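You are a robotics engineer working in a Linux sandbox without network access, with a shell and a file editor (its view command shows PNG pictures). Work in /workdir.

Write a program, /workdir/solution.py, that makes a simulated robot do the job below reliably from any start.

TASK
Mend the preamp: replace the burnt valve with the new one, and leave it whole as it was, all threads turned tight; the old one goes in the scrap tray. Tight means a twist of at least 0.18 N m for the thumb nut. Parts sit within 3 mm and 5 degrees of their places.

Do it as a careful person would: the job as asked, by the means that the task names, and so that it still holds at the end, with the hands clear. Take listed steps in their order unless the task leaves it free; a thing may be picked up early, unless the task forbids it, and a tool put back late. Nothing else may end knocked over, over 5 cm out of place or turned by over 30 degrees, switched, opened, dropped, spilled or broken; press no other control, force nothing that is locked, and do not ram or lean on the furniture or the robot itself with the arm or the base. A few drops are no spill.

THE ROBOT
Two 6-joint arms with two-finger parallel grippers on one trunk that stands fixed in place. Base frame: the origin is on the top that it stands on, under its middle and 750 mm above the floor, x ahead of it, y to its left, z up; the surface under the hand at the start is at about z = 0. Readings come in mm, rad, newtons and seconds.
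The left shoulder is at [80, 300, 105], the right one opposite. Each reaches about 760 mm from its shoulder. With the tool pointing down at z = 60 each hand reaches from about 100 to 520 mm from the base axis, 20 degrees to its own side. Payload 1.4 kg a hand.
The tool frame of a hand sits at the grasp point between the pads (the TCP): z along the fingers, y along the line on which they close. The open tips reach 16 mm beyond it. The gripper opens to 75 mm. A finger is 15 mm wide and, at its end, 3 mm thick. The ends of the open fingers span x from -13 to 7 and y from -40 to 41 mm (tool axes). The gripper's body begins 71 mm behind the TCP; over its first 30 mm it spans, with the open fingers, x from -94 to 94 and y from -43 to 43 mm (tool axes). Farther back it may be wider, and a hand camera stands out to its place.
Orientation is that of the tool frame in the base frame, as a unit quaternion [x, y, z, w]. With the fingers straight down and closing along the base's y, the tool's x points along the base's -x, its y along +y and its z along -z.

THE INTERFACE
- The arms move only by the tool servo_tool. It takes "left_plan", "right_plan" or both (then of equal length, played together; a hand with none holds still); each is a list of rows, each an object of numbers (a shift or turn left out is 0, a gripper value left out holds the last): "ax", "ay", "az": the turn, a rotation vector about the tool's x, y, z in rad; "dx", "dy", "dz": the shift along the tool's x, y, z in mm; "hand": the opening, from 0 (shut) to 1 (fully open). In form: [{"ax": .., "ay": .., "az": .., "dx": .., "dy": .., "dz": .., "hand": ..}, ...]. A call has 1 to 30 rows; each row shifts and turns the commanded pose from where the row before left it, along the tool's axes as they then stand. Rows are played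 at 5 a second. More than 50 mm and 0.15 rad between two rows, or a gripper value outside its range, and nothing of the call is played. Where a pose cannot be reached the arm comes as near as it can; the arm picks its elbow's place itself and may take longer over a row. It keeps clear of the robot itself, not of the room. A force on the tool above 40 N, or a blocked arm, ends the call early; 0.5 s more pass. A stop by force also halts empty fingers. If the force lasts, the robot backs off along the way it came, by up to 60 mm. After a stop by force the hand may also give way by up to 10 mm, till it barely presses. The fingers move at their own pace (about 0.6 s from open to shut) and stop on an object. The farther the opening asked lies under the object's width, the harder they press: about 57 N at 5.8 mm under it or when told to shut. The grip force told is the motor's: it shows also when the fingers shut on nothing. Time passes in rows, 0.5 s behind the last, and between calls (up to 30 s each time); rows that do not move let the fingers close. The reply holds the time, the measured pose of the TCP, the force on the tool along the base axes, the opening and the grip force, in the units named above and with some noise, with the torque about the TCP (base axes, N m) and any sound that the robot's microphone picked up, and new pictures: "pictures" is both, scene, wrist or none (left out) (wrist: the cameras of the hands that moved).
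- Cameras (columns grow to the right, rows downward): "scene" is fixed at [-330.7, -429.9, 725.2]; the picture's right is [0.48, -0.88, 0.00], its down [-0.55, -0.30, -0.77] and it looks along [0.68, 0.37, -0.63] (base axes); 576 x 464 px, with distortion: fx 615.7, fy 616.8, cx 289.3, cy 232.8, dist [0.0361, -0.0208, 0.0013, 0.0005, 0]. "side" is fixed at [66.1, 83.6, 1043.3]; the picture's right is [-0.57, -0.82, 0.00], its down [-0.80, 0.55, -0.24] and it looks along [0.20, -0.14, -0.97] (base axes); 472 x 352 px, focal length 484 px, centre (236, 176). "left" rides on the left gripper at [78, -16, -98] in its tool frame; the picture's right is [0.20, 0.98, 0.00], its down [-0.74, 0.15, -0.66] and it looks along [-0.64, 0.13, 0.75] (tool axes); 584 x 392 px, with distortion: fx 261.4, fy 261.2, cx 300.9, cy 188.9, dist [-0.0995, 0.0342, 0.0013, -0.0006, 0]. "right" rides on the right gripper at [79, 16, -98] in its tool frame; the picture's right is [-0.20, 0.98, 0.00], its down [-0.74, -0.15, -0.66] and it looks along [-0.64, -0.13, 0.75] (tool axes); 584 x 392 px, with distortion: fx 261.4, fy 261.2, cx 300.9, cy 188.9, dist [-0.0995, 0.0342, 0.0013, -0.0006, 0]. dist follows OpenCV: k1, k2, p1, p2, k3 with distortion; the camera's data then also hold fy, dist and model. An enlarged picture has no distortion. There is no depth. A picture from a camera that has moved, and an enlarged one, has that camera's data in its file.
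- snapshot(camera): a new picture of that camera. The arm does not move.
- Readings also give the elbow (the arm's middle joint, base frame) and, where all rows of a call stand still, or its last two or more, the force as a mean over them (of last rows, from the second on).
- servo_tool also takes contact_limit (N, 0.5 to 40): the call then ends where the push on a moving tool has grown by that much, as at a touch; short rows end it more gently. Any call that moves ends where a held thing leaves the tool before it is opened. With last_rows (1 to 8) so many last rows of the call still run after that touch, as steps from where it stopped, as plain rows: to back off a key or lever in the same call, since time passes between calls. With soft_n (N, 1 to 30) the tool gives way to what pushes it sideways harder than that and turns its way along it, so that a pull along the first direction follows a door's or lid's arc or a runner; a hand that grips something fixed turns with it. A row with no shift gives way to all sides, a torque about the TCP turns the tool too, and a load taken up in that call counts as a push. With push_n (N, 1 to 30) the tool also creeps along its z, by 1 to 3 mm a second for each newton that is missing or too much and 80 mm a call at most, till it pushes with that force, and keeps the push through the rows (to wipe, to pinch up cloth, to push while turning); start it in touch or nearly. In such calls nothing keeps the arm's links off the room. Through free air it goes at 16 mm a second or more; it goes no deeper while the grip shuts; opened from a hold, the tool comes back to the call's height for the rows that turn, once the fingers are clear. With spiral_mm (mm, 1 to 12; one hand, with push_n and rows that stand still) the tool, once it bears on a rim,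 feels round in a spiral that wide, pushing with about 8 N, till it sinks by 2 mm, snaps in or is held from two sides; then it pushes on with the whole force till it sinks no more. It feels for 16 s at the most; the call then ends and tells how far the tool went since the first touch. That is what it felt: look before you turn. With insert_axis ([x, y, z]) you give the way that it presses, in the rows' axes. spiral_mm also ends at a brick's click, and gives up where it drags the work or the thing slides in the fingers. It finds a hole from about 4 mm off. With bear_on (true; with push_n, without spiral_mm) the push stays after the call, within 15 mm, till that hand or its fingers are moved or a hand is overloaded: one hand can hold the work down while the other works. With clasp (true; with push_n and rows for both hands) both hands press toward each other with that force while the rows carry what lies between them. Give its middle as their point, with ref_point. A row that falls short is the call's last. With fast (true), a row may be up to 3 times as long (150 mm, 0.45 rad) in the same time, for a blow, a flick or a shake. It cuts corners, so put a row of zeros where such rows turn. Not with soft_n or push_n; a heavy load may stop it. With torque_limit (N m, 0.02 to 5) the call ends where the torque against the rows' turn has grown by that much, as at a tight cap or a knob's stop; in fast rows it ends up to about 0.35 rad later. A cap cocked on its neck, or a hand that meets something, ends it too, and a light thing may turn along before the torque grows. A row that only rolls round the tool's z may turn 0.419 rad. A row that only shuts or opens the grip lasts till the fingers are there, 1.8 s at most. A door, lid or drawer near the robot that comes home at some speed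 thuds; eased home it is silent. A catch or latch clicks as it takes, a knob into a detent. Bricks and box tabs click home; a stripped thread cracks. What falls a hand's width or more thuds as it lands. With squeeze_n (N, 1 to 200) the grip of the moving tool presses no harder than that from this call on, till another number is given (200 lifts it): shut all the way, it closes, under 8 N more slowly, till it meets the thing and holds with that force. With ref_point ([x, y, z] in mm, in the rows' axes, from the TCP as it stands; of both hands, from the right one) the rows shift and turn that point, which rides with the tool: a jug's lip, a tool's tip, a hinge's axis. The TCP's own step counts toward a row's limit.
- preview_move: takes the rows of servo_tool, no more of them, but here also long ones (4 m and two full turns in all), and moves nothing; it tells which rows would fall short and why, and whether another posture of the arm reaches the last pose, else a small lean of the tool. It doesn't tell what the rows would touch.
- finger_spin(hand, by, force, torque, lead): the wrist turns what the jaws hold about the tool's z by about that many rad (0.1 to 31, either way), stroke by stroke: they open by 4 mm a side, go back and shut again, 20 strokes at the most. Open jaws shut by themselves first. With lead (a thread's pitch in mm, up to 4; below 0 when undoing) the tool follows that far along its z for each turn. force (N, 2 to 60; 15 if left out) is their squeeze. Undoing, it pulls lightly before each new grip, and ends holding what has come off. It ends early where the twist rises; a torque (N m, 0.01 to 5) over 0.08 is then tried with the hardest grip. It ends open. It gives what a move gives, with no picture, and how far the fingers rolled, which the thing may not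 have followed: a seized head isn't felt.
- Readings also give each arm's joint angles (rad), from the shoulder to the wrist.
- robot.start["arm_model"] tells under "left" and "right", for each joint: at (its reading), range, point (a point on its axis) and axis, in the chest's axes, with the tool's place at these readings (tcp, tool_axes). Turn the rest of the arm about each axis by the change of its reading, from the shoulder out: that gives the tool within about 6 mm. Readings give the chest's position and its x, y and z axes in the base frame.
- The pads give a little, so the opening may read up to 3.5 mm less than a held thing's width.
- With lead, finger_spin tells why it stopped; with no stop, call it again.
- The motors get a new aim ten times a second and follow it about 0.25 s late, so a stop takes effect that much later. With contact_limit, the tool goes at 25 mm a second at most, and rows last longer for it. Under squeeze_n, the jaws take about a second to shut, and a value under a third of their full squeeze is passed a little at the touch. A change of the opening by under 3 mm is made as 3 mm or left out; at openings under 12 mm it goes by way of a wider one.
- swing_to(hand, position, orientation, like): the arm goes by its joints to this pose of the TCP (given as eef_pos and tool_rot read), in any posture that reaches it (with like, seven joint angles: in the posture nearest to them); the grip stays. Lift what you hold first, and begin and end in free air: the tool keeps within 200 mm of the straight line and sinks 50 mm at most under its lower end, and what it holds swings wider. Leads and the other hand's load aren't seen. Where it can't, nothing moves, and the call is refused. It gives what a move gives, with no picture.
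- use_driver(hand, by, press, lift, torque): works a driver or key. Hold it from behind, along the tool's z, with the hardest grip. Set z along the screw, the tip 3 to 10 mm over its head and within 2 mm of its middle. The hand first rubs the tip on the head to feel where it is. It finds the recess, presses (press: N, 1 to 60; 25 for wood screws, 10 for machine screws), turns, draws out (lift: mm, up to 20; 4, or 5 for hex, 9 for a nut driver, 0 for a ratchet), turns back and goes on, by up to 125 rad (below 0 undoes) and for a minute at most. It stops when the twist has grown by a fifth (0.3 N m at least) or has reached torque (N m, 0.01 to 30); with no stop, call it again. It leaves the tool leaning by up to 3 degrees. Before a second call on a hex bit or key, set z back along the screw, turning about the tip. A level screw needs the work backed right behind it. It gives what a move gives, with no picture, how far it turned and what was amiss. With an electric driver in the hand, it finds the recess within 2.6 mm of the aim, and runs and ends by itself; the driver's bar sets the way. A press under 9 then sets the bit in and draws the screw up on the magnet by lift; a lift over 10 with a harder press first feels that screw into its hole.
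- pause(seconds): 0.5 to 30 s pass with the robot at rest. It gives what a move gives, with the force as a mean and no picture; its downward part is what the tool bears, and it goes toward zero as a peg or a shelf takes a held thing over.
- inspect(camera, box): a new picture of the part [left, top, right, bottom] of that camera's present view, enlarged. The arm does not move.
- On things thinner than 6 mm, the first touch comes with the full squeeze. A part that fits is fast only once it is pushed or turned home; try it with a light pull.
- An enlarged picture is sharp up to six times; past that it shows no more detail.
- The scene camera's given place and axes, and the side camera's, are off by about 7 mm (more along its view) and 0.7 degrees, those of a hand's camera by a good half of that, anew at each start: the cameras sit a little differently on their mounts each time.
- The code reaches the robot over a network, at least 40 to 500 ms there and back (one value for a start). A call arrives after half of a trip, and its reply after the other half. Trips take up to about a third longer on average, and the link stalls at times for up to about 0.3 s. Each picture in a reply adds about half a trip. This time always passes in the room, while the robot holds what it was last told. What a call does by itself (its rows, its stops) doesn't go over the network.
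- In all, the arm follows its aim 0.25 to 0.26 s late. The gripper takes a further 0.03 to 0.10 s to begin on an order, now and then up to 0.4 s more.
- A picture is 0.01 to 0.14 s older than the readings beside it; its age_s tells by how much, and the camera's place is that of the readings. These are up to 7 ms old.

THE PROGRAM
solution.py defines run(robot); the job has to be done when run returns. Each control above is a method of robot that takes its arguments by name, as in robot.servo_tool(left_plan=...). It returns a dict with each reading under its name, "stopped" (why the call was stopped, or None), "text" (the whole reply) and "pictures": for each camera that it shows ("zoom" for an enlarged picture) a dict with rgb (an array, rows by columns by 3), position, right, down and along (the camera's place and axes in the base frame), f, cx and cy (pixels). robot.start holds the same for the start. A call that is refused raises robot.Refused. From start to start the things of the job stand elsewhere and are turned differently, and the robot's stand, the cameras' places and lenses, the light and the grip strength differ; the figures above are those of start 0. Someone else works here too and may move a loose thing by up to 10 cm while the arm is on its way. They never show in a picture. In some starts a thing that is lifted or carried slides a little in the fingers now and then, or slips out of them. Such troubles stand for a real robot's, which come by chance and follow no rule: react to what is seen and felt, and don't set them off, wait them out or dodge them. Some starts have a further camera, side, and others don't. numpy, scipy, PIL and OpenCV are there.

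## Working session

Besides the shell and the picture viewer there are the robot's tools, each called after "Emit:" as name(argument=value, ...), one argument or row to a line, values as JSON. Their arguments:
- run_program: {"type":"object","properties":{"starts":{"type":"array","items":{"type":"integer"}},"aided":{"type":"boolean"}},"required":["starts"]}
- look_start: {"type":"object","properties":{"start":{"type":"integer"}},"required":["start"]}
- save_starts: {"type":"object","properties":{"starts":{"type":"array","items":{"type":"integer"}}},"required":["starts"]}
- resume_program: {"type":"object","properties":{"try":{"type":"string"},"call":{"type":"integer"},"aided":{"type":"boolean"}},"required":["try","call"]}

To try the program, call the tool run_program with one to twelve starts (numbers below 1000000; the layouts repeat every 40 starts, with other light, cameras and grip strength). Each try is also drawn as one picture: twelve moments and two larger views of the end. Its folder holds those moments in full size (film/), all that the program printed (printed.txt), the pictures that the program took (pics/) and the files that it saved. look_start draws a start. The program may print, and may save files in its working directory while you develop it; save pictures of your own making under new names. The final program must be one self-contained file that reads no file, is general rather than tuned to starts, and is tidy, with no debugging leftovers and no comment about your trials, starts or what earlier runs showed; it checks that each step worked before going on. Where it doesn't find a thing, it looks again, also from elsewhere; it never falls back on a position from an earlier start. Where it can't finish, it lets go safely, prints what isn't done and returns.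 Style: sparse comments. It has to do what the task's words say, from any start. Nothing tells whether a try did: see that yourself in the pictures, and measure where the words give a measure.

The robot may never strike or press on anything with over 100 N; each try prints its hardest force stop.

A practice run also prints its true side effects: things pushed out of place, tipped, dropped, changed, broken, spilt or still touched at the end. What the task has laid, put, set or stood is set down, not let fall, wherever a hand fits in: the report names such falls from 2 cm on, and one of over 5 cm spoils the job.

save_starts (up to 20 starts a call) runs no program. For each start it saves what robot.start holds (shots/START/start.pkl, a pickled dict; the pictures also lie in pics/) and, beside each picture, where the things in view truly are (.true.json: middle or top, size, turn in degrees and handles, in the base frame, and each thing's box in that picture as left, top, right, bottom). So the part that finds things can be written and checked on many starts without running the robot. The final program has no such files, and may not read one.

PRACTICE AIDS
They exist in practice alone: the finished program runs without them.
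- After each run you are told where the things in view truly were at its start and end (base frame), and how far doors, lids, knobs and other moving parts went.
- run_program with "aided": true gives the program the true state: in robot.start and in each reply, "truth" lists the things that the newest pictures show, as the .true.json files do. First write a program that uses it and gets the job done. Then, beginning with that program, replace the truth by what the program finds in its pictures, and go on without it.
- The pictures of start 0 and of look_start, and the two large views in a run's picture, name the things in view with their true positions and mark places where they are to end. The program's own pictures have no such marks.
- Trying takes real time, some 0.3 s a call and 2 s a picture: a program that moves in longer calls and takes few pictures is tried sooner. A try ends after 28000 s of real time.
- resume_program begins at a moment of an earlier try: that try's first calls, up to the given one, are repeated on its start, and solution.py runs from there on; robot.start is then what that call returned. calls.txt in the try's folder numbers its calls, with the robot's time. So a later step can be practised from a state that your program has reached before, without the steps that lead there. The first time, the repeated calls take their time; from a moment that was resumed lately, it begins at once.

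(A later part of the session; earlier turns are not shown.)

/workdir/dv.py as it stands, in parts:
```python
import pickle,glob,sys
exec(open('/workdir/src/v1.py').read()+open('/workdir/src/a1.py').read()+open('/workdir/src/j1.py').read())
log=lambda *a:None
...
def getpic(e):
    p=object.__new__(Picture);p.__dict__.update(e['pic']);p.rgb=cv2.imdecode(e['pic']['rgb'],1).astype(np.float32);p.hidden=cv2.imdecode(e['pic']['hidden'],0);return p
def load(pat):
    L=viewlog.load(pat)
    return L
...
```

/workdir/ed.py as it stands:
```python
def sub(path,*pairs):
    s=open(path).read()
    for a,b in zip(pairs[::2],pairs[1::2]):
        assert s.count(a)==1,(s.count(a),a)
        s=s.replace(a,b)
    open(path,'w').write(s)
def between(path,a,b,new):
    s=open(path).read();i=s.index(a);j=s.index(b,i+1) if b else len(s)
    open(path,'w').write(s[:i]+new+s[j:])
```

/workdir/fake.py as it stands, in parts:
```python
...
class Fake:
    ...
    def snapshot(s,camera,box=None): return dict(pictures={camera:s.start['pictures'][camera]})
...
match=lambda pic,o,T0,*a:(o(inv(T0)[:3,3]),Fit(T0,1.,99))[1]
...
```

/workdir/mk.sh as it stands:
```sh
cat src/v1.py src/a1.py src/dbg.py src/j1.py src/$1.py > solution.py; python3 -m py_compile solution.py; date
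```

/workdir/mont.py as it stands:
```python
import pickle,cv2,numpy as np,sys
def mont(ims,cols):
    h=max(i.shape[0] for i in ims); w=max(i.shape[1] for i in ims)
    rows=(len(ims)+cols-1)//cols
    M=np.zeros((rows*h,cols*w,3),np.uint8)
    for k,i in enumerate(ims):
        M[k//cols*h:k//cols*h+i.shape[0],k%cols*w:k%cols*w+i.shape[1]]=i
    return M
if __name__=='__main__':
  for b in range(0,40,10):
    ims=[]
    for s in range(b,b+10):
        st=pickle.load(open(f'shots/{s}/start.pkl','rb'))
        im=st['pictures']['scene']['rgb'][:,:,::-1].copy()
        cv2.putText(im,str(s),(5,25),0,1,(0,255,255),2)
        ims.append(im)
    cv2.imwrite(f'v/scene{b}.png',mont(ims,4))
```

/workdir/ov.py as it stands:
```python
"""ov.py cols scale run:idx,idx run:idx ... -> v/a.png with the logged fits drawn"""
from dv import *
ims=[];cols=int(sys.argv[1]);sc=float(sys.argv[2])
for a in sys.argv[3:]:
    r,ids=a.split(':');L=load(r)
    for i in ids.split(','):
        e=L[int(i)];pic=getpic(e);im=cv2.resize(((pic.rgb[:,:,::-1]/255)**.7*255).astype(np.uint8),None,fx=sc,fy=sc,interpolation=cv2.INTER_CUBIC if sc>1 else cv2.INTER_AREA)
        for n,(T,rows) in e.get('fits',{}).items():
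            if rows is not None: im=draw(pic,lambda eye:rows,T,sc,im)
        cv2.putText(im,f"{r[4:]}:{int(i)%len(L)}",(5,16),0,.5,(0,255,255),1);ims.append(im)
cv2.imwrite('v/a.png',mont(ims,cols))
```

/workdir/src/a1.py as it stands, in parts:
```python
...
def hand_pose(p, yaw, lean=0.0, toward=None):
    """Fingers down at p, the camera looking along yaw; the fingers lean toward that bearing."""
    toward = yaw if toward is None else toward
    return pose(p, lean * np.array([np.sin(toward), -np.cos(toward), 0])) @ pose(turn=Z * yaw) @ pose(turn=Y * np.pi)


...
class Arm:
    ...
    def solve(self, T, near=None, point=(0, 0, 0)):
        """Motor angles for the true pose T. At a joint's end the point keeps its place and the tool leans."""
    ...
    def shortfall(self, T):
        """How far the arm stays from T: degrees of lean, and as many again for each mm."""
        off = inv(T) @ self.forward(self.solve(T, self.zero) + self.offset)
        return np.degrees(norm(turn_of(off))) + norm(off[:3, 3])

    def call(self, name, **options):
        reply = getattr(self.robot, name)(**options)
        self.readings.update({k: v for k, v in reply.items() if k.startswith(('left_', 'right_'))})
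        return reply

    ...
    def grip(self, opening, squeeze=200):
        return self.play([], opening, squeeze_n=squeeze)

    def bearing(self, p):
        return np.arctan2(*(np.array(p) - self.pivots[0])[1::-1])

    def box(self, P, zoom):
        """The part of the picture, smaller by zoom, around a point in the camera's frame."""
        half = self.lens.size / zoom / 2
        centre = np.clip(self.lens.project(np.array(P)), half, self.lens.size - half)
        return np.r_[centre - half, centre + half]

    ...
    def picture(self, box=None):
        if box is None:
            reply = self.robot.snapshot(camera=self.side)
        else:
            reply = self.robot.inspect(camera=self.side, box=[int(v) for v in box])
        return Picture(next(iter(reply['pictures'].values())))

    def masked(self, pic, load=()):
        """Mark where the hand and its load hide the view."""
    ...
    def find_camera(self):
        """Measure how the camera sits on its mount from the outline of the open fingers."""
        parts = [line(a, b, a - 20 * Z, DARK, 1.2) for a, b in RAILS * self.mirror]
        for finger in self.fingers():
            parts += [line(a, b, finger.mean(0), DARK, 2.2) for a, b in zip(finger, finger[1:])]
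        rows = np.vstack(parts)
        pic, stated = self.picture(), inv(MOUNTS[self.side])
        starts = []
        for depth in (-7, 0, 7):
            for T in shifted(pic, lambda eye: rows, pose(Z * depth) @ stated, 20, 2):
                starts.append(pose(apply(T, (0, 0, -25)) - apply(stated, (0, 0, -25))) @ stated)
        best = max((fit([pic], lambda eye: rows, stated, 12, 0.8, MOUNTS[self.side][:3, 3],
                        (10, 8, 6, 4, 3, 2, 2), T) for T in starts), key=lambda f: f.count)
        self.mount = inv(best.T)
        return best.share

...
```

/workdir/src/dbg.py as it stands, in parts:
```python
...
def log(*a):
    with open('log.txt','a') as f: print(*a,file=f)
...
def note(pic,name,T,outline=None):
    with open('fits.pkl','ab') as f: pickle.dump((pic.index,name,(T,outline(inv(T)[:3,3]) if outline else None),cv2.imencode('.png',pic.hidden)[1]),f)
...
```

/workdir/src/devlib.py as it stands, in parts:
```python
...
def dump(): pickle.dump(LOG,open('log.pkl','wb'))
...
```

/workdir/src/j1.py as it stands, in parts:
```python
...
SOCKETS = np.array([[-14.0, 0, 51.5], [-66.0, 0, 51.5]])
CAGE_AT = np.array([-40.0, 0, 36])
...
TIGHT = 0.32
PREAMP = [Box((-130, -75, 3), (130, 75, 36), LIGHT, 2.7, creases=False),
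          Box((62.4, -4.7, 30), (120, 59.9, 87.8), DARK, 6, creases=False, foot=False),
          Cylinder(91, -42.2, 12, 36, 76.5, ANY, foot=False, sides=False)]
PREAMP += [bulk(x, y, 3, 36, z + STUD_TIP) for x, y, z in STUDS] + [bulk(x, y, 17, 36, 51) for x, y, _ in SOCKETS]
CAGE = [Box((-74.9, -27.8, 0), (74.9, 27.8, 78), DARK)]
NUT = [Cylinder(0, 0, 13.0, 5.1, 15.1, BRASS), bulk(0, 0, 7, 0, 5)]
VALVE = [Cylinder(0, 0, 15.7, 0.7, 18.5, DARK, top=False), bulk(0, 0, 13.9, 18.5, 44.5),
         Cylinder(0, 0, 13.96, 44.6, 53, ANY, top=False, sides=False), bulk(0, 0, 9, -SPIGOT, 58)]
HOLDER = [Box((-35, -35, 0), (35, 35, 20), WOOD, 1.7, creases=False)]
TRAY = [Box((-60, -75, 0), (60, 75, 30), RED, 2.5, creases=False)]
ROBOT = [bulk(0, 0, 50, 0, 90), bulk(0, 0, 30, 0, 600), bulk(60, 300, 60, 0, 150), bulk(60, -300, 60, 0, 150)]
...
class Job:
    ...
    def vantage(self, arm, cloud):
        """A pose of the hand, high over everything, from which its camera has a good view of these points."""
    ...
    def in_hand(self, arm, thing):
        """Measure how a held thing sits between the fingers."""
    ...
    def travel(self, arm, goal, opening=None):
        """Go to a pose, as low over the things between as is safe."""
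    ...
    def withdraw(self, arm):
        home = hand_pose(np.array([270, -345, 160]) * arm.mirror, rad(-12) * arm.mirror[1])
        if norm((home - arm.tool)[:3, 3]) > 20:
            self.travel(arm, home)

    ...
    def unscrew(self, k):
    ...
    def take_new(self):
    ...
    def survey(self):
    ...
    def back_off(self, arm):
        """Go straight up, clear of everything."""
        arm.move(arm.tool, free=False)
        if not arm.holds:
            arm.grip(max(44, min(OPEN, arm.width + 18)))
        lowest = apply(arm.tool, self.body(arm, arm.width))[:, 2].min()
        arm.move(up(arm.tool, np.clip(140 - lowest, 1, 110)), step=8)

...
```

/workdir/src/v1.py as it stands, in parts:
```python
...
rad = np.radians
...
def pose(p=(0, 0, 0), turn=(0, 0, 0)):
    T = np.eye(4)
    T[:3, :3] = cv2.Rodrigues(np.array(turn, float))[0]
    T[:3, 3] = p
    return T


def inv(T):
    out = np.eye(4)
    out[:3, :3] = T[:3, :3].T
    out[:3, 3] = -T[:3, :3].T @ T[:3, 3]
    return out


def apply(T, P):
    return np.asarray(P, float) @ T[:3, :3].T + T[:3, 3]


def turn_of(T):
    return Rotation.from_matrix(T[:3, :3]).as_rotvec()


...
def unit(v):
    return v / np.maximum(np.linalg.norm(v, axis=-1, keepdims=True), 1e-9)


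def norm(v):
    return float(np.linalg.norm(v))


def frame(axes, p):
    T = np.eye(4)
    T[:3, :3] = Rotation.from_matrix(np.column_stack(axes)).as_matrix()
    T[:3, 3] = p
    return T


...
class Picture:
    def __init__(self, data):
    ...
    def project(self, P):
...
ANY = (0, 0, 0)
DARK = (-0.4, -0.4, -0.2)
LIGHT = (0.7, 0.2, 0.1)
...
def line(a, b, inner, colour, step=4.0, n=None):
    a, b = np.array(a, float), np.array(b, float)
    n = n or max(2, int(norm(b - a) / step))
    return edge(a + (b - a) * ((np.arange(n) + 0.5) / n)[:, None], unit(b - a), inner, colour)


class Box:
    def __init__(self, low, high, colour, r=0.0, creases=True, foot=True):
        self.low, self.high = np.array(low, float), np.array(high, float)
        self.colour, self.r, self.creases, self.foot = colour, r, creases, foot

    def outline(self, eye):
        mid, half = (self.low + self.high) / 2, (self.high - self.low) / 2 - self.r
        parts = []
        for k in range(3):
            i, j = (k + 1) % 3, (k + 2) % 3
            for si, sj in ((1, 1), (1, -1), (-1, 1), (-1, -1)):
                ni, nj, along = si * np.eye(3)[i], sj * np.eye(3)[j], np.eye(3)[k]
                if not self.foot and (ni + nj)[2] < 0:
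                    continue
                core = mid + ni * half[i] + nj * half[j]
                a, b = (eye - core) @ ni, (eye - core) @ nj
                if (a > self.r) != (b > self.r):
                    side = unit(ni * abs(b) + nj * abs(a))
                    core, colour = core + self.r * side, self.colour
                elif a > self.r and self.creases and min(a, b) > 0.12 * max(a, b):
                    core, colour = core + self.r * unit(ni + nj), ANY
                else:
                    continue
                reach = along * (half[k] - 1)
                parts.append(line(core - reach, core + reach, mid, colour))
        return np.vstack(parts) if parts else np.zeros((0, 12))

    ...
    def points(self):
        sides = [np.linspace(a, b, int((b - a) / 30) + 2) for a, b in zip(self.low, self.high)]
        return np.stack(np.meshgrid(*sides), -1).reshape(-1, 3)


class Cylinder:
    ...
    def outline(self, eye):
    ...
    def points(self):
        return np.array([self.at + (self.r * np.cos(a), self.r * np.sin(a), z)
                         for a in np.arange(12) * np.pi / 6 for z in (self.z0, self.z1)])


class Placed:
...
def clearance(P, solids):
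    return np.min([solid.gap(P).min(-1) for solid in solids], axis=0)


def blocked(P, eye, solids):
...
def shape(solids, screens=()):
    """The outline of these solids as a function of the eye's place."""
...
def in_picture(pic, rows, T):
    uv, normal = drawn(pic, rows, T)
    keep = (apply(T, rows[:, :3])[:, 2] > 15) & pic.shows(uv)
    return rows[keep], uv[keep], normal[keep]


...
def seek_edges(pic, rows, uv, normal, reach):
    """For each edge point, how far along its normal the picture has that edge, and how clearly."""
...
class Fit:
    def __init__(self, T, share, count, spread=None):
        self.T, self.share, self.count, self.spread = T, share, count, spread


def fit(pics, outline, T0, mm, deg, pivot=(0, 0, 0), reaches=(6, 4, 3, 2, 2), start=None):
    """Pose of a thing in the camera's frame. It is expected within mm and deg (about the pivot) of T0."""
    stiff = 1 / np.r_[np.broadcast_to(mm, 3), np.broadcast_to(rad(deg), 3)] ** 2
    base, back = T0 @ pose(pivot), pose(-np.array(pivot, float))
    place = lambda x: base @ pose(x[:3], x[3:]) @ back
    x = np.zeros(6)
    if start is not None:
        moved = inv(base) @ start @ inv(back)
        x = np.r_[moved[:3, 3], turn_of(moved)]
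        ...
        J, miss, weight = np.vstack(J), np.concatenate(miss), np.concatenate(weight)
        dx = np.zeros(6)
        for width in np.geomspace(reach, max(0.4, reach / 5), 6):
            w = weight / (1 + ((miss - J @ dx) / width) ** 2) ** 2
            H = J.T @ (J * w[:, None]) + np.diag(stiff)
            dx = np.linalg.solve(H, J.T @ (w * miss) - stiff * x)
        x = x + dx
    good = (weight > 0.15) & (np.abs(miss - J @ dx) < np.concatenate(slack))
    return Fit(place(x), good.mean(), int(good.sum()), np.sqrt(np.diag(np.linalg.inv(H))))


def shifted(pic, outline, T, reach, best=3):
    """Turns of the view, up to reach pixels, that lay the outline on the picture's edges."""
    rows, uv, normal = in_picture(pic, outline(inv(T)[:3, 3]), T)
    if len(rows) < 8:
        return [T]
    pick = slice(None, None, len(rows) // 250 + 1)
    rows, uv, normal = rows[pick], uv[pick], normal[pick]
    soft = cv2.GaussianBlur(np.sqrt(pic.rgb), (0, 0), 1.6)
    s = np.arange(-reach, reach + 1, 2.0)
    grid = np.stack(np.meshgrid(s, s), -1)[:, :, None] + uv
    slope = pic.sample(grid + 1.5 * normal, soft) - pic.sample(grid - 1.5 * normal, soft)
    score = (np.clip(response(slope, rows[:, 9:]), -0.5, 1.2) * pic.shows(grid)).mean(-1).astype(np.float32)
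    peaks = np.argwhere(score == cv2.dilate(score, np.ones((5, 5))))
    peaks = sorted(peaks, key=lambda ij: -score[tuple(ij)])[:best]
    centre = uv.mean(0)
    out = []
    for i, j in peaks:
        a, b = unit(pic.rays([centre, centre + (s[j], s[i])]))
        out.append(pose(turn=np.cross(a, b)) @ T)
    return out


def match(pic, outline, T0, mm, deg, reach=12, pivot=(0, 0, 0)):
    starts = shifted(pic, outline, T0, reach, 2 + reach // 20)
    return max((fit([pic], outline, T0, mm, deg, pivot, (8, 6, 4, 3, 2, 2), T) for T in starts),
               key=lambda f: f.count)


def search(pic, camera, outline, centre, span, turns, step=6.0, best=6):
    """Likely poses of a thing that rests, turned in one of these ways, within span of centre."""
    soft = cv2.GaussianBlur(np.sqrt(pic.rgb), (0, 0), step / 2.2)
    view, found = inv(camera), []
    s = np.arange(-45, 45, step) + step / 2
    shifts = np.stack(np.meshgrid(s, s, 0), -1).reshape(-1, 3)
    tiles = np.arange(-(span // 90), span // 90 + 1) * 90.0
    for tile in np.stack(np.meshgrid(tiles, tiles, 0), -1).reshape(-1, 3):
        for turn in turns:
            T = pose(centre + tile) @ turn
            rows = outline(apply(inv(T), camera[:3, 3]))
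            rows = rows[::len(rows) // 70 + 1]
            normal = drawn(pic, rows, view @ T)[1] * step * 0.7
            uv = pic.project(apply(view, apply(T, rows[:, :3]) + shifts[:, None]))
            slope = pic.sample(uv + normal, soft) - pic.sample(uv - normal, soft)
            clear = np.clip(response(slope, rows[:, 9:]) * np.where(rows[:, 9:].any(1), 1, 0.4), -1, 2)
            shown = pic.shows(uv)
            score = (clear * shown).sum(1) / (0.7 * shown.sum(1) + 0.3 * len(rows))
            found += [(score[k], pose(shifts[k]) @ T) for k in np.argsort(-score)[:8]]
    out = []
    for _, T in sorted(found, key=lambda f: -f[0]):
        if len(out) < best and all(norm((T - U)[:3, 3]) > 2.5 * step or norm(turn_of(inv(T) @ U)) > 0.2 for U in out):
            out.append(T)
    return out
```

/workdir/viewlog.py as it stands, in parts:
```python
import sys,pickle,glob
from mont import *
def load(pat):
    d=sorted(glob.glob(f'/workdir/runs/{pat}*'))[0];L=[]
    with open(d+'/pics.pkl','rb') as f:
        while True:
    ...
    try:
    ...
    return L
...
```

```bash
cd /workdir && cat > t_fit1.py <<'E'
from dv import *
import time
cases=pickle.load(open('cases.pkl','rb'))
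rng=np.random.default_rng(0)
sel=[c for c in cases if c['name']=='preamp' and c['share']<0.80]
for c in sel:
    pic=getpic(c['e']);out=lambda eye:c['rows'];T0=c['T0'];eye=inv(T0)[:3,3]
    if c['kind']=='seek': T0=c['T'];eye=inv(T0)[:3,3]
    t=time.time();res=[]
    for k in range(24):
        # swing about the thing: the view changes, the picture barely shifts
        mid=c['rows'][:,:3].mean(0)
        S=T0@pose(mid,rng.normal(0,rad(2.5),3))@pose(-mid);S=pose(rng.normal(0,[2,2,8]))@S
        res.append(fit([pic],out,T0,10,4,eye,(8,6,4,3,2,2),S))
    b=max(res,key=lambda f:f.count)
    print(c['run'],c['i'],c['kind'],c['side'],c['share'],'best %.2f/%d'%(b.share,b.count),'hits',sum(f.count>b.count*.96 for f in res),'moved %.1f'%norm((inv(b.T)-inv(c['T']))[:3,3]),'%.0f ms'%((time.time()-t)/24*1000))
E
python3 t_fit1.py
```

```text
start100 9 see right 0.74 best 0.74/174 hits 24 moved 0.0 16 ms
start100 46 seek left 0.0 best 0.67/175 hits 19 moved 1.4 15 ms
start100 47 see left 0.77 best 0.44/50 hits 3 moved 31.7 11 ms
start100 65 seek right 0.0 best 0.97/277 hits 23 moved 0.0 18 ms
start101 45 seek left 0.0 best 0.92/285 hits 24 moved 0.0 17 ms
start101 64 seek right 0.0 best 0.91/236 hits 24 moved 12.3 16 ms
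start102 45 seek left 0.0 best 0.88/276 hits 24 moved 0.0 16 ms
start102 62 seek right 0.0 best 0.81/113 hits 13 moved 0.0 12 ms
start102 64 see right 0.16 best 0.03/1 hits 1 moved 40.3 3 ms
start103 8 see right 0.75 best 0.75/147 hits 24 moved 0.0 13 ms
start103 9 see right 0.76 best 0.76/148 hits 24 moved 0.0 14 ms
start103 14 see right 0.77 best 0.77/332 hits 17 moved 0.0 20 ms
start103 15 see right 0.77 best 0.77/279 hits 18 moved 0.0 18 ms
start103 45 seek left 0.0 best 0.90/265 hits 19 moved 0.0 16 ms
start103 62 seek right 0.0 best 0.97/278 hits 20 moved 0.0 14 ms
start104 14 see right 0.78 best 0.79/343 hits 23 moved 0.0 21 ms
start104 15 see right 0.78 best 0.78/288 hits 23 moved 0.0 19 ms
start104 45 seek left 0.0 best 0.69/203 hits 19 moved 0.4 16 ms
start104 51 seek left 0.0 best 0.88/199 hits 22 moved 0.0 14 ms
start104 73 seek right 0.0 best 0.84/272 hits 22 moved 0.0 17 ms
start105 15 see right 0.78 best 0.78/339 hits 22 moved 0.2 22 ms
start105 46 seek left 0.0 best 0.73/207 hits 20 moved 0.6 16 ms
start105 52 seek left 0.0 best 0.90/182 hits 20 moved 0.2 14 ms
start105 71 seek right 0.0 best 0.97/272 hits 24 moved 0.0 16 ms
start106 20 see right 0.65 best 0.81/281 hits 10 moved 6.0 17 ms
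start106 47 seek left 0.0 best 0.72/215 hits 20 moved 0.3 15 ms
start106 53 seek left 0.0 best 0.93/194 hits 18 moved 0.0 13 ms
start106 72 seek right 0.0 best 0.94/179 hits 23 moved 0.1 12 ms
start107 14 see right 0.77 best 0.77/337 hits 22 moved 0.0 21 ms
start107 15 see right 0.78 best 0.78/291 hits 21 moved 0.0 17 ms
start107 45 seek left 0.0 best 0.91/271 hits 20 moved 0.0 16 ms
start107 60 seek right 0.0 best 0.96/297 hits 24 moved 0.0 16 ms
start108 45 seek left 0.0 best 0.93/271 hits 24 moved 0.0 16 ms
start108 58 seek right 0.0 best 0.96/237 hits 23 moved 0.0 15 ms
start108 98 see right 0.79 best 0.79/284 hits 22 moved 0.0 19 ms
start108 105 see right 0.78 best 0.82/258 hits 2 moved 0.4 18 ms
start108 106 see right 0.76 best 0.76/244 hits 17 moved 0.0 18 ms
start108 108 see right 0.79 best 0.79/248 hits 18 moved 0.0 16 ms
start108 109 see right 0.78 best 0.78/249 hits 15 moved 0.0 16 ms
start108 110 see right 0.79 best 0.79/250 hits 17 moved 0.0 16 ms
start108 111 see right 0.79 best 0.79/251 hits 22 moved 0.0 18 ms
start108 112 see right 0.77 best 0.78/247 hits 20 moved 0.0 18 ms
start109 15 see right 0.76 best 0.77/284 hits 20 moved 0.2 20 ms
start109 45 seek left 0.0 best 0.88/267 hits 23 moved 0.0 16 ms
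start109 64 seek right 0.0 best 0.97/305 hits 24 moved 0.0 18 ms
start5 17 see right 0.67 best 0.87/285 hits 7 moved 10.4 16 ms
start5 18 see right 0.64 best 0.87/283 hits 7 moved 14.8 16 ms
start5 48 seek left 0.0 best 0.98/280 hits 22 moved 0.1 17 ms
start5 67 seek right 0.0 best 0.99/266 hits 24 moved 0.0 15 ms
start8 46 seek left 0.0 best 0.91/280 hits 24 moved 0.0 17 ms
start8 65 seek right 0.0 best 0.91/119 hits 13 moved 0.3 12 ms
```

```bash
cd /workdir && cat > t_fit2.py <<'E'
from dv import *
import time
cases=pickle.load(open('cases.pkl','rb'))
rng=np.random.default_rng(0)
sel=[c for c in cases if (c['run'],c['i']) in (('start100',46),('start104',45),('start105',46),('start106',47),('start5',17),('start5',18),('start106',20))]
for c in sel:
  pic=getpic(c['e']);out=lambda eye:c['rows'];T0=c['T'];eye=inv(T0)[:3,3];mid=c['rows'][:,:3].mean(0);D=norm(eye-mid);print(c['run'],c['i'],int(D),end=': ')
  for sw,side,depth,reaches in ((2.5,.01,.04,(8,6,4,3,2,2)),(2.5,.02,.06,(8,6,4,3,2,2)),(2.5,.02,.06,(4,4,3,3,2,2)),(4,.015,.08,(6,4,3,2,2)),(1,.02,.06,(6,4,3,2,2))):
    res=[]
    for k in range(60):
        S=T0@pose(mid,rng.normal(0,rad(sw),3))@pose(-mid);P=apply(T0,mid)
        S=pose(P*rng.normal(0,depth)+rng.normal(0,side*D,3))@S
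        res.append(fit([pic],out,T0,10,4,eye,reaches,S))
    b=max(res,key=lambda f:f.count)
    print('%.2f/%d x%d'%(b.share,b.count,sum(f.share>.78 for f in res)),end=' | ')
  print()
E
python3 t_fit2.py; python3 ov.py 2 1.5 016_start100:46,47 016_start102:62,64
```

```text
start100 46 423: 0.88/226 x1 | 0.88/226 x4 | 0.88/226 x4 | 0.88/226 x1 | 0.88/226 x3 | 
start104 45 424: 0.85/250 x1 | 0.86/252 x7 | 0.86/254 x2 | 0.85/250 x2 | 0.88/259 x3 | 
start105 46 430: 0.88/243 x2 | 0.88/243 x1 | 0.88/243 x1 | 0.88/243 x3 | 0.88/243 x4 | 
start106 20 226: 0.81/281 x12 | 0.81/281 x7 | 0.81/281 x1 | 0.81/281 x6 | 0.81/281 x9 | 
start106 47 426: 0.72/216 x0 | 0.88/254 x3 | 0.88/254 x3 | 0.88/254 x5 | 0.88/254 x3 | 
start5 17 221: 0.87/285 x7 | 0.87/285 x10 | 0.87/285 x2 | 0.87/285 x5 | 0.87/285 x5 | 
start5 18 224: 0.87/284 x10 | 0.87/283 x9 | 0.87/283 x4 | 0.87/284 x5 | 0.87/283 x7 | 
```

View /workdir/v/a.png

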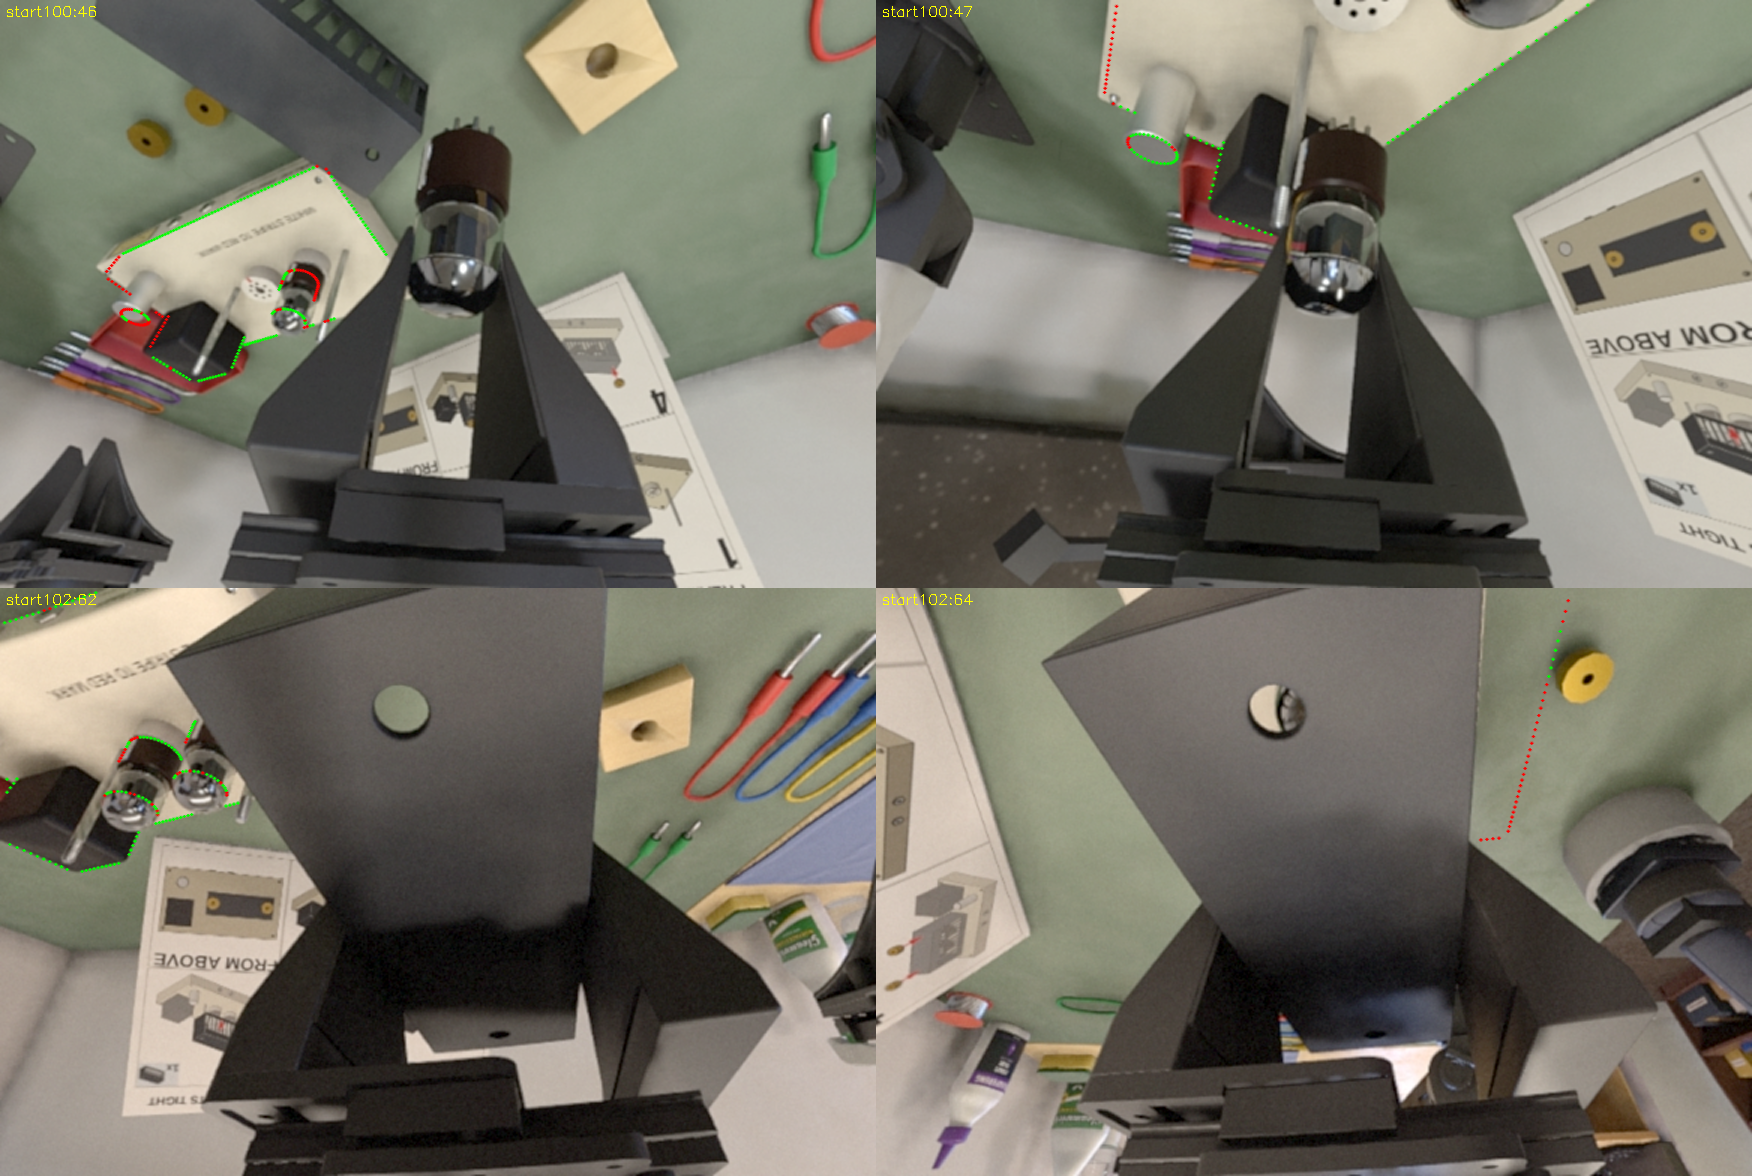

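```bash
cd /workdir && cat > t_fit3.py <<'E'
from dv import *
cases=pickle.load(open('cases.pkl','rb'))
B=Box((-130,-75,3),(130,75,36),LIGHT,2.7);res={}
scr=[Placed(CAGE[0],pose(CAGE_AT))]+PREAMP[1:]
for c in cases[::2]:
    if c['name']!='preamp' or 0<c['share']<0.85 or (c['kind']=='seek' and c['run'] in('start100','start104','start105','start106')): continue
    pic=getpic(c['e']);T=c['T'];eye=inv(T)[:3,3];rows=B.outline(eye)
    for kind in('crease','foot','far'):
        cre=~rows[:,9:].any(1);hor=np.abs(rows[:,5])<.1
        r=rows[hor&{'crease':cre&(rows[:,2]>30),'foot':rows[:,2]<10,'far':~cre&(rows[:,2]>30)}[kind]].copy()
        if not len(r):continue
        r=r[~blocked(r[:,:3],eye,scr)]
        if kind=='crease': r[:,6:9]=(0,0,36)
        r[:,9:]=(.4,.4,.2)
        r,uv,n=in_picture(pic,r,T)
        if len(r)<15: continue
        o,w=seek_edges(pic,r,uv,n,4);mm=o*apply(T,r[:,:3])[:,2]/pic.f[0]
        res.setdefault((c['run'],kind),[]).append((np.median(mm),np.median(o),np.mean(w>.15),np.mean((w>.15)&(np.abs(o)<1))))
for run in sorted({k[0] for k in res}):
    print(run,*['%s n%d px %.1f±%.1f seen %.2f ok %.2f |'%(k,len(a),np.median(a[:,1]),a[:,1].std(),a[:,2].mean(),a[:,3].mean()) for k in('crease','foot','far') for a in [np.array(res[run,k])]])
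E
python3 t_fit3.py
```

```text
start100 crease n1 px 1.4±0.0 seen 1.00 ok 0.05 | foot n1 px -0.1±0.0 seen 1.00 ok 0.89 | far n24 px -0.1±0.1 seen 1.00 ok 0.97 |
start101 crease n3 px 1.0±0.2 seen 1.00 ok 0.33 | foot n3 px -0.0±0.0 seen 0.93 ok 0.93 | far n37 px -0.1±0.1 seen 0.99 ok 0.99 |
start102 crease n3 px 1.3±0.1 seen 1.00 ok 0.16 | foot n3 px 0.0±0.1 seen 0.82 ok 0.78 | far n28 px -0.0±0.0 seen 0.99 ok 0.99 |
start103 crease n1 px 0.9±0.0 seen 1.00 ok 0.77 | foot n1 px -0.0±0.0 seen 0.96 ok 0.86 | far n28 px -0.0±0.1 seen 0.99 ok 0.98 |
start104 crease n1 px 1.0±0.0 seen 1.00 ok 0.65 | foot n1 px 0.0±0.0 seen 1.00 ok 1.00 | far n31 px -0.0±0.0 seen 0.99 ok 0.98 |Traceback (most recent call last):
  File "/workdir/t_fit3.py", line 20, in <module>
    print(run,*['%s n%d px %.1f±%.1f seen %.2f ok %.2f |'%(k,len(a),np.median(a[:,1]),a[:,1].std(),a[:,2].mean(),a[:,3].mean()) for k in('crease','foot','far') for a in [np.array(res[run,k])]])
                                                                                                                                                                                   ~~~^^^^^^^
KeyError: ('start105', 'crease')
```

```bash
cd /workdir && cp src/v1.py src/v1_016.py && cp src/a1.py src/a1_016.py && cp src/j1.py src/j1_016.py && cat ed.py && python3 - <<'E'
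from ed import *
sub('src/v1.py',
"""    def __init__(self, low, high, colour, r=0.0, creases=True, foot=True):
        self.low, self.high = np.array(low, float), np.array(high, float)
        self.colour, self.r, self.creases, self.foot = colour, r, creases, foot
""","""    def __init__(self, low, high, colour, r=0.0, creases=False, brim=False, foot=True):
        self.low, self.high = np.array(low, float), np.array(high, float)
        self.colour, self.r, self.creases, self.brim, self.foot = colour, r, creases, brim, foot
""",
"""                if (a > self.r) != (b > self.r):
                    side = unit(ni * abs(b) + nj * abs(a))
                    core, colour = core + self.r * side, self.colour
                elif a > self.r and self.creases and min(a, b) > 0.12 * max(a, b):
                    core, colour = core + self.r * unit(ni + nj), ANY
                else:
                    continue
                reach = along * (half[k] - 1)
                parts.append(line(core - reach, core + reach, mid, colour))
""","""                both = min(a, b) > max(self.r, 0.12 * max(a, b))
                if (a > self.r) != (b > self.r):
                    side, inner, colour = ni * abs(b) + nj * abs(a), mid, self.colour
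                elif both and self.creases:
                    side, inner, colour = ni + nj, mid, ANY
                elif both and self.brim and (ni + nj)[2] > 0:
                    side, inner, colour = ni + nj - 0.65 * Z, mid + Z * (half[2] + self.r), LIGHT
                else:
                    continue
                core, reach = core + self.r * unit(side), along * (half[k] - 1)
                parts.append(line(core - reach, core + reach, inner, colour))
""",
"""    def __init__(self, T, share, count, spread=None):
        self.T, self.share, self.count, self.spread = T, share, count, spread
""","""    def __init__(self, T, share, count, nearby=None):
        self.T, self.share, self.count, self.nearby = T, share, count, nearby
""",
"""    return Fit(place(x), good.mean(), int(good.sum()), np.sqrt(np.diag(np.linalg.inv(H))))
""","""    per_pixel = np.linalg.cholesky(np.linalg.inv(J.T @ J / len(J) + 9 * np.diag(stiff)))
    return Fit(place(x), good.mean(), int(good.sum()), lambda pixels: place(x + per_pixel @ pixels))
""")
sub('src/j1.py',"LIGHT, 2.7, creases=False)","LIGHT, 2.7, brim=True)","DARK, 6, creases=False, foot=False)","DARK, 6, foot=False)",
"(74.9, 27.8, 78), DARK)]","(74.9, 27.8, 78), DARK, creases=True)]","WOOD, 1.7, creases=False)","WOOD, 1.7)","RED, 2.5, creases=False)","RED, 2.5)")
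E
cat > t_fit2.py <<'E'
from dv import *
import time
cases=pickle.load(open('cases.pkl','rb'))
rng=np.random.default_rng(0)
sel=[c for c in cases if (c['run'],c['i']) in (('start100',46),('start100',47),('start104',45),('start105',46),('start106',47),('start5',17),('start5',18),('start106',20))]
pickle.dump(sel,open('hard.pkl','wb'))
E
python3 t_fit2.py; cat > t_fit2.py <<'E'
from dv import *
rng=np.random.default_rng(0)
for c in pickle.load(open('hard.pkl','rb')):
  pic=getpic(c['e']);out=lambda eye:c['rows']
  if c['side']=='left': out=shape(PREAMP+[Placed(s,pose(SOCKETS[1])) for s in VALVE])
  T0=c['T'];eye=inv(T0)[:3,3];f0=fit([pic],out,T0,10,4,eye,(2,2));print(c['run'],c['i'],'%.2f'%f0.share,end=': ')
  for px in (2,3,5,8):
   for reaches in ((8,6,4,3,2,2),):
    res=[fit([pic],out,T0,10,4,eye,reaches,f0.nearby(rng.normal(0,px,6))) for k in range(40)]
    b=max(res,key=lambda f:f.count)
    print('%.2f/%d x%d'%(b.share,b.count,sum(f.count>b.count*.97 for f in res)),end=' | ')
  print()
E
python3 t_fit2.py
```

```text
def sub(path,*pairs):
    s=open(path).read()
    for a,b in zip(pairs[::2],pairs[1::2]):
        assert s.count(a)==1,(s.count(a),a)
        s=s.replace(a,b)
    open(path,'w').write(s)
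def between(path,a,b,new):
    s=open(path).read();i=s.index(a);j=s.index(b,i+1) if b else len(s)
    open(path,'w').write(s[:i]+new+s[j:])
start100 46 0.50: 0.50/176 x27 | 0.91/309 x3 | 0.91/309 x7 | 0.91/309 x2 | 
start100 47 0.76: 0.92/99 x39 | 0.92/99 x38 | 0.92/99 x27 | 0.95/102 x9 | 
start104 45 0.52: 0.89/354 x1 | 0.93/366 x3 | 0.92/365 x1 | 0.93/366 x3 | 
start105 46 0.54: 0.93/350 x2 | 0.93/350 x4 | 0.93/350 x6 | 0.93/350 x4 | 
start106 20 0.66: 0.81/281 x7 | 0.81/281 x3 | 0.81/281 x7 | 0.81/281 x3 | 
start106 47 0.54: 0.55/217 x23 | 0.92/359 x8 | 0.92/359 x9 | 0.92/359 x3 | 
start5 17 0.67: 0.87/285 x8 | 0.87/285 x6 | 0.87/285 x9 | 0.87/285 x1 | 
start5 18 0.63: 0.87/283 x5 | 0.87/284 x5 | 0.87/283 x3 | 0.65/215 x1 | 
```

```bash
cd /workdir && rm cases.pkl && python3 - <<'E'
from ed import *
between('src/v1.py','def fit(pics,','def shifted(','''def fit(pic, outline, T0, mm, deg, pivot=(0, 0, 0), reaches=(8, 6, 4, 3, 2, 2), start=None):
    """Pose of a thing in the camera's frame. It is expected within mm and deg (about the pivot) of T0."""
    stiff = 1 / np.r_[np.broadcast_to(mm, 3), np.broadcast_to(rad(deg), 3)] ** 2
    base, back = T0 @ pose(pivot), pose(-np.array(pivot, float))
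    place = lambda x: base @ pose(x[:3], x[3:]) @ back
    moved = inv(base) @ (T0 if start is None else start) @ inv(back)
    x = np.r_[moved[:3, 3], turn_of(moved)]
    steps = np.diag([0.05] * 3 + [5e-4] * 3)
    for reach in reaches:
        T = place(x)
        rows, uv, normal = in_picture(pic, outline(inv(T)[:3, 3]), T)
        if len(rows) < 8:
            return Fit(T, 0.0, 0)
        miss, weight = seek_edges(pic, rows, uv, normal, reach)
        J = np.column_stack([((pic.project(apply(place(x + d), rows[:, :3])) - uv) * normal).sum(1) / d.sum()
                             for d in steps])
        dx = np.zeros(6)
        for width in np.geomspace(reach, max(0.4, reach / 5), 6):
            w = weight / (1 + ((miss - J @ dx) / width) ** 2) ** 2
            dx = np.linalg.solve(J.T @ (J * w[:, None]) + np.diag(stiff), J.T @ (w * miss) - stiff * x)
        x = x + dx
    slack = np.maximum(1.0, 0.35 * pic.f[0] / apply(T, rows[:, :3])[:, 2])
    good = (weight > 0.15) & (np.abs(miss - J @ dx) < slack)
    per_pixel = np.linalg.cholesky(np.linalg.inv(J.T @ J / len(J) + 9 * np.diag(stiff)))
    return Fit(place(x), good.mean(), int(good.sum()), lambda pixels: place(x + per_pixel @ pixels))


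''')
between('src/v1.py','def match(','def search(','''def match(pic, outline, T0, mm, deg, reach=12, pivot=(0, 0, 0)):
    """The best fit from several starts; while it is poor, from yet more starts round it."""
    refine = lambda T: fit(pic, outline, T0, mm, deg, pivot, start=T)
    best = max(map(refine, [T0] + shifted(pic, outline, T0, reach, 2 + reach // 20)), key=lambda f: f.count)
    for pixels in np.random.default_rng(0).normal(0, 4, (40, 6)):
        if best.count and best.share < 0.85:
            best = max(best, refine(best.nearby(pixels)), key=lambda f: f.count)
    return best


''')
sub('src/a1.py','fit([pic], lambda','fit(pic, lambda')
sub('src/j1.py','fit([pic], outline','fit(pic, outline')
E
cat fake.py | head -40; cat > t_reach.py <<'E'
from dv import *
class R: pass
r=R();r.start=pickle.load(open('shots/0/start.pkl','rb'))
a=Arm(r,'right',dict(r.start));print(np.degrees(a.low),np.degrees(a.high))
pts=a.points(44)
for p in ((130,-110),(170,-40),(200,20),(120,-180),(250,60),(150,-260),(380,-130)):
    b=a.bearing((*p,0));print(p,'dist %d'%norm(np.array(p)-a.pivots[0][:2]),'bearing %d'%np.degrees(b))
    s=''
    for yaw in range(-120,121,30):
        ok=[l for l in range(-45,46,5) if a.shortfall(hand_pose((*p,20),b+rad(yaw),rad(l)))<1.5 and clearance(apply(hand_pose((*p,20),b+rad(yaw),rad(l)),pts),ROBOT)>8]
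        s+=' %d:%s'%(yaw,(min(ok),max(ok)) if ok else '-')
    print(s)
E
python3 t_reach.py
```

```text
"""kinematic stand-in: perfect arm, blank pictures; for catching slips of the pen"""
import pickle,sys,os
from tr import truth
os.makedirs('/tmp/fk',exist_ok=True)
src=open('/workdir/solution.py').read();os.chdir('/tmp/fk')
for f in os.listdir('.'):os.remove(f)
exec(src.replace('- low > 5','- low > 500'))
class Fake:
    class Refused(Exception):pass
    def __init__(s,n): s.start=pickle.load(open(f'/workdir/shots/{n}/start.pkl','rb'));s.n=n
    def snapshot(s,camera,box=None): return dict(pictures={camera:s.start['pictures'][camera]})
    inspect=snapshot
CMD={};ROWS=[0];JOB=[None]
def _call(self,name,**o):
    T=CMD.setdefault(id(self),self.forward(self.q));q=self.q;off=self.offset;self.offset=0*off
    rows=o.get(self.side+'_plan',[]);assert name!='servo_tool' or 0<len(rows)<=30;ROWS[0]+=len(rows)+3
    for r in rows:
        g=lambda ks:np.array([r.get(k,0) for k in ks]);d,a=g(('dx','dy','dz')),g(('ax','ay','az'));p=3 if o.get('fast') else 1
        assert norm(d)<=50*p and norm(a)<=.15*p,(d,a)
        T=T@pose(d,a)
        if 'hand' in r:self.readings[self.side+'_width']=max(r['hand']*75,55 if norm((JOB[0].cage.T@pose(Z*46)-self.tool)[:2,3])<15 else 26)
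    if rows:q=self.aim.copy()
    self.offset=off;CMD[id(self)]=T;qq=self.read('joint angles');qq[self.used]=q;self.readings[self.side+'_joint angles']=qq
    self.readings[self.side+'_ft_torque']=[0,0,3]
    return dict(stopped='torque' if 'torque_limit' in o and not o.get('fast') else None,text='click')
Arm.call=_call;Arm.led=lambda s,p:p
match=lambda pic,o,T0,*a:(o(inv(T0)[:3,3]),Fit(T0,1.,99))[1]
Arm.calibrate=lambda *a:0
Job.seek=lambda *a:True
_stripe=stripe;stripe=lambda *a:(_stripe(*a),np.eye(4))[1]
def _survey(job):
    JOB[0]=job;T=truth(job.right.robot.n)
    for th,name,alt in((job.preamp,'preamp',0),(job.tray,'scrap tray',(300,-380)),(job.holder,'valve holder',(290,190))):
        t=[t for t in T if t['name']==name];th.at=pose(t[0]['centre'][:2]+[0],Z*rad(t[0]['yaw'])) if t else pose((*alt,0),-Z*1.57)
    job.right.move(hand_pose((200,-200,168),rad(20)));job.withdraw(job.left);job.burnt=int(os.environ.get('B',0))
    print('--',job.right.robot.n,job.preamp.T[:2,3],np.degrees(yaw_of(job.preamp.T)))
Job.survey=_survey
if __name__=='__main__':
    SHOW=os.environ.get('SHOW','spot,choose').split(',')
    log=lambda *a:print(*a) if a[0] in SHOW or str(a[0]).startswith('Trace') else None
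[-146.8  -86.8    3.2  -86.8    3.2 -116.8] [171.8 116.8 173.8  86.8 176.8 116.8]
(130, -110) dist 202 bearing 69
 -120:(-45, 10) -90:(-45, 5) -60:(-45, 45) -30:(-45, 45) 0:(-45, 35) 30:(-45, 45) 60:(-10, 45) 90:(-5, 40) 120:-
(170, -40) dist 282 bearing 67
 -120:(-45, 10) -90:(-45, 10) -60:(-45, 10) -30:(-35, 45) 0:(-30, 45) 30:(-35, 45) 60:(-45, 45) 90:(-10, 45) 120:-
(200, 20) dist 349 bearing 66
 -120:(-45, 10) -90:(-45, 45) -60:(-35, 45) -30:(-20, 45) 0:(-20, 45) 30:(-20, 45) 60:(-35, 45) 90:(-45, 45) 120:-
(120, -180) dist 134 bearing 63
 -120:- -90:(-45, 35) -60:(-45, 10) -30:(-45, -30) 0:(-45, -20) 30:(-45, -30) 60:(-45, 10) 90:(-45, 35) 120:-
(250, 60) dist 406 bearing 62
 -120:(-45, 5) -90:(-45, 45) -60:(-25, 45) -30:(-10, 45) 0:(-10, 45) 30:(-10, 45) 60:(-25, 45) 90:(-45, 45) 120:-
(150, -260) dist 98 bearing 23
 -120:- -90:- -60:- -30:(-45, -45) 0:(-45, -40) 30:(-45, -45) 60:- 90:- 120:-
(380, -130) dist 362 bearing 27
 -120:(-45, 10) -90:(-45, 45) -60:(-35, 45) -30:(-20, 45) 0:(-15, 45) 30:(-20, 45) 60:(-35, 45) 90:(-45, 45) 120:(-45, 10)
```

```bash
cd /workdir && cat > src/e8.py <<'E'
def truths(arm,name):
    out={}
    for cam in (arm.side,'scene'):
        for t in arm.robot.snapshot(camera=cam).get('truth',[]):
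            if name in t['name']: out[tuple(t['centre'])]=t
    return list(out.values())
def drop_and_look(job,arm,thing,name,zoom):
    p0=thing.T[:3,3].copy();r=arm.grip(50);r2=arm.call('pause',seconds=3)
    thing.on=thing.at=None
    ts=[t for t in truths(arm,name) if t['centre'][2]<119 or t['tilt']>5]
    ts=[t for t in ts if not any(norm(np.array(t['centre'])-k)<3 for k in KNOWN)]
    print('DROP',name,p0.round(),[(t['name'],t['centre'],t['yaw'],t['tilt']) for t in ts],[l for x in (r,r2) for l in x['text'].split('\n') if 'heard' in l])
    if not ts or ts[0]['centre'][2]<-20: return
    t=min(ts,key=lambda t:norm((np.array(t['centre'])-p0)[:2]));c=np.array(t['centre']);KNOWN.append(c)
    job.back_off(arm)
    for shift in ((0,0,0),(30,-50,0)):
        job.travel(arm,job.vantage(arm,c+shift+np.array([(x,y,0) for x in(-30,30) for y in(-30,30)])))
        a=arm.masked(arm.picture());note(a,'none',np.eye(4))
        b=arm.masked(arm.picture(arm.box(apply(inv(arm.camera),c),zoom)));note(b,'none',np.eye(4))
        log('SHOT',a.index,b.index,json.dumps(t))
KNOWN=[]
@guarded
def run(robot):
    job=Job(robot);R,L=job.right,job.left
    rng=np.random.default_rng(int(robot.start['right_eef_pos'][0]*1000+robot.start['left_eef_pos'][2]*77))
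    job.survey()
    for k in (0,1):
        nut=job.nuts[k];job.unscrew(k)
        a=nut.T[:3,3];b=np.array([130,-110+60*k,a[2]]);p=a+(b-a)*rng.uniform(0.15,1)
        job.travel(R,pose(p-a)@R.tool)
        drop_and_look(job,R,nut,'thumb nut',3)
    job.withdraw(R)
    job.take_new();job.in_hand(L,job.new)
    p=job.new.T[:3,3]
    job.travel(L,pose((rng.uniform(-30,30),rng.uniform(-170,-70),rng.uniform(0,80)))@L.tool)
    KNOWN.extend(np.array(t['centre']) for t in truths(L,'valve') if t['centre'][1]<-40 or t['name']!='valve' and 'new' not in t['name'])
    drop_and_look(job,L,job.new,'valve',2)
E
sh mk.sh e8
```

```text
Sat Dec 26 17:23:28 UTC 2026
```

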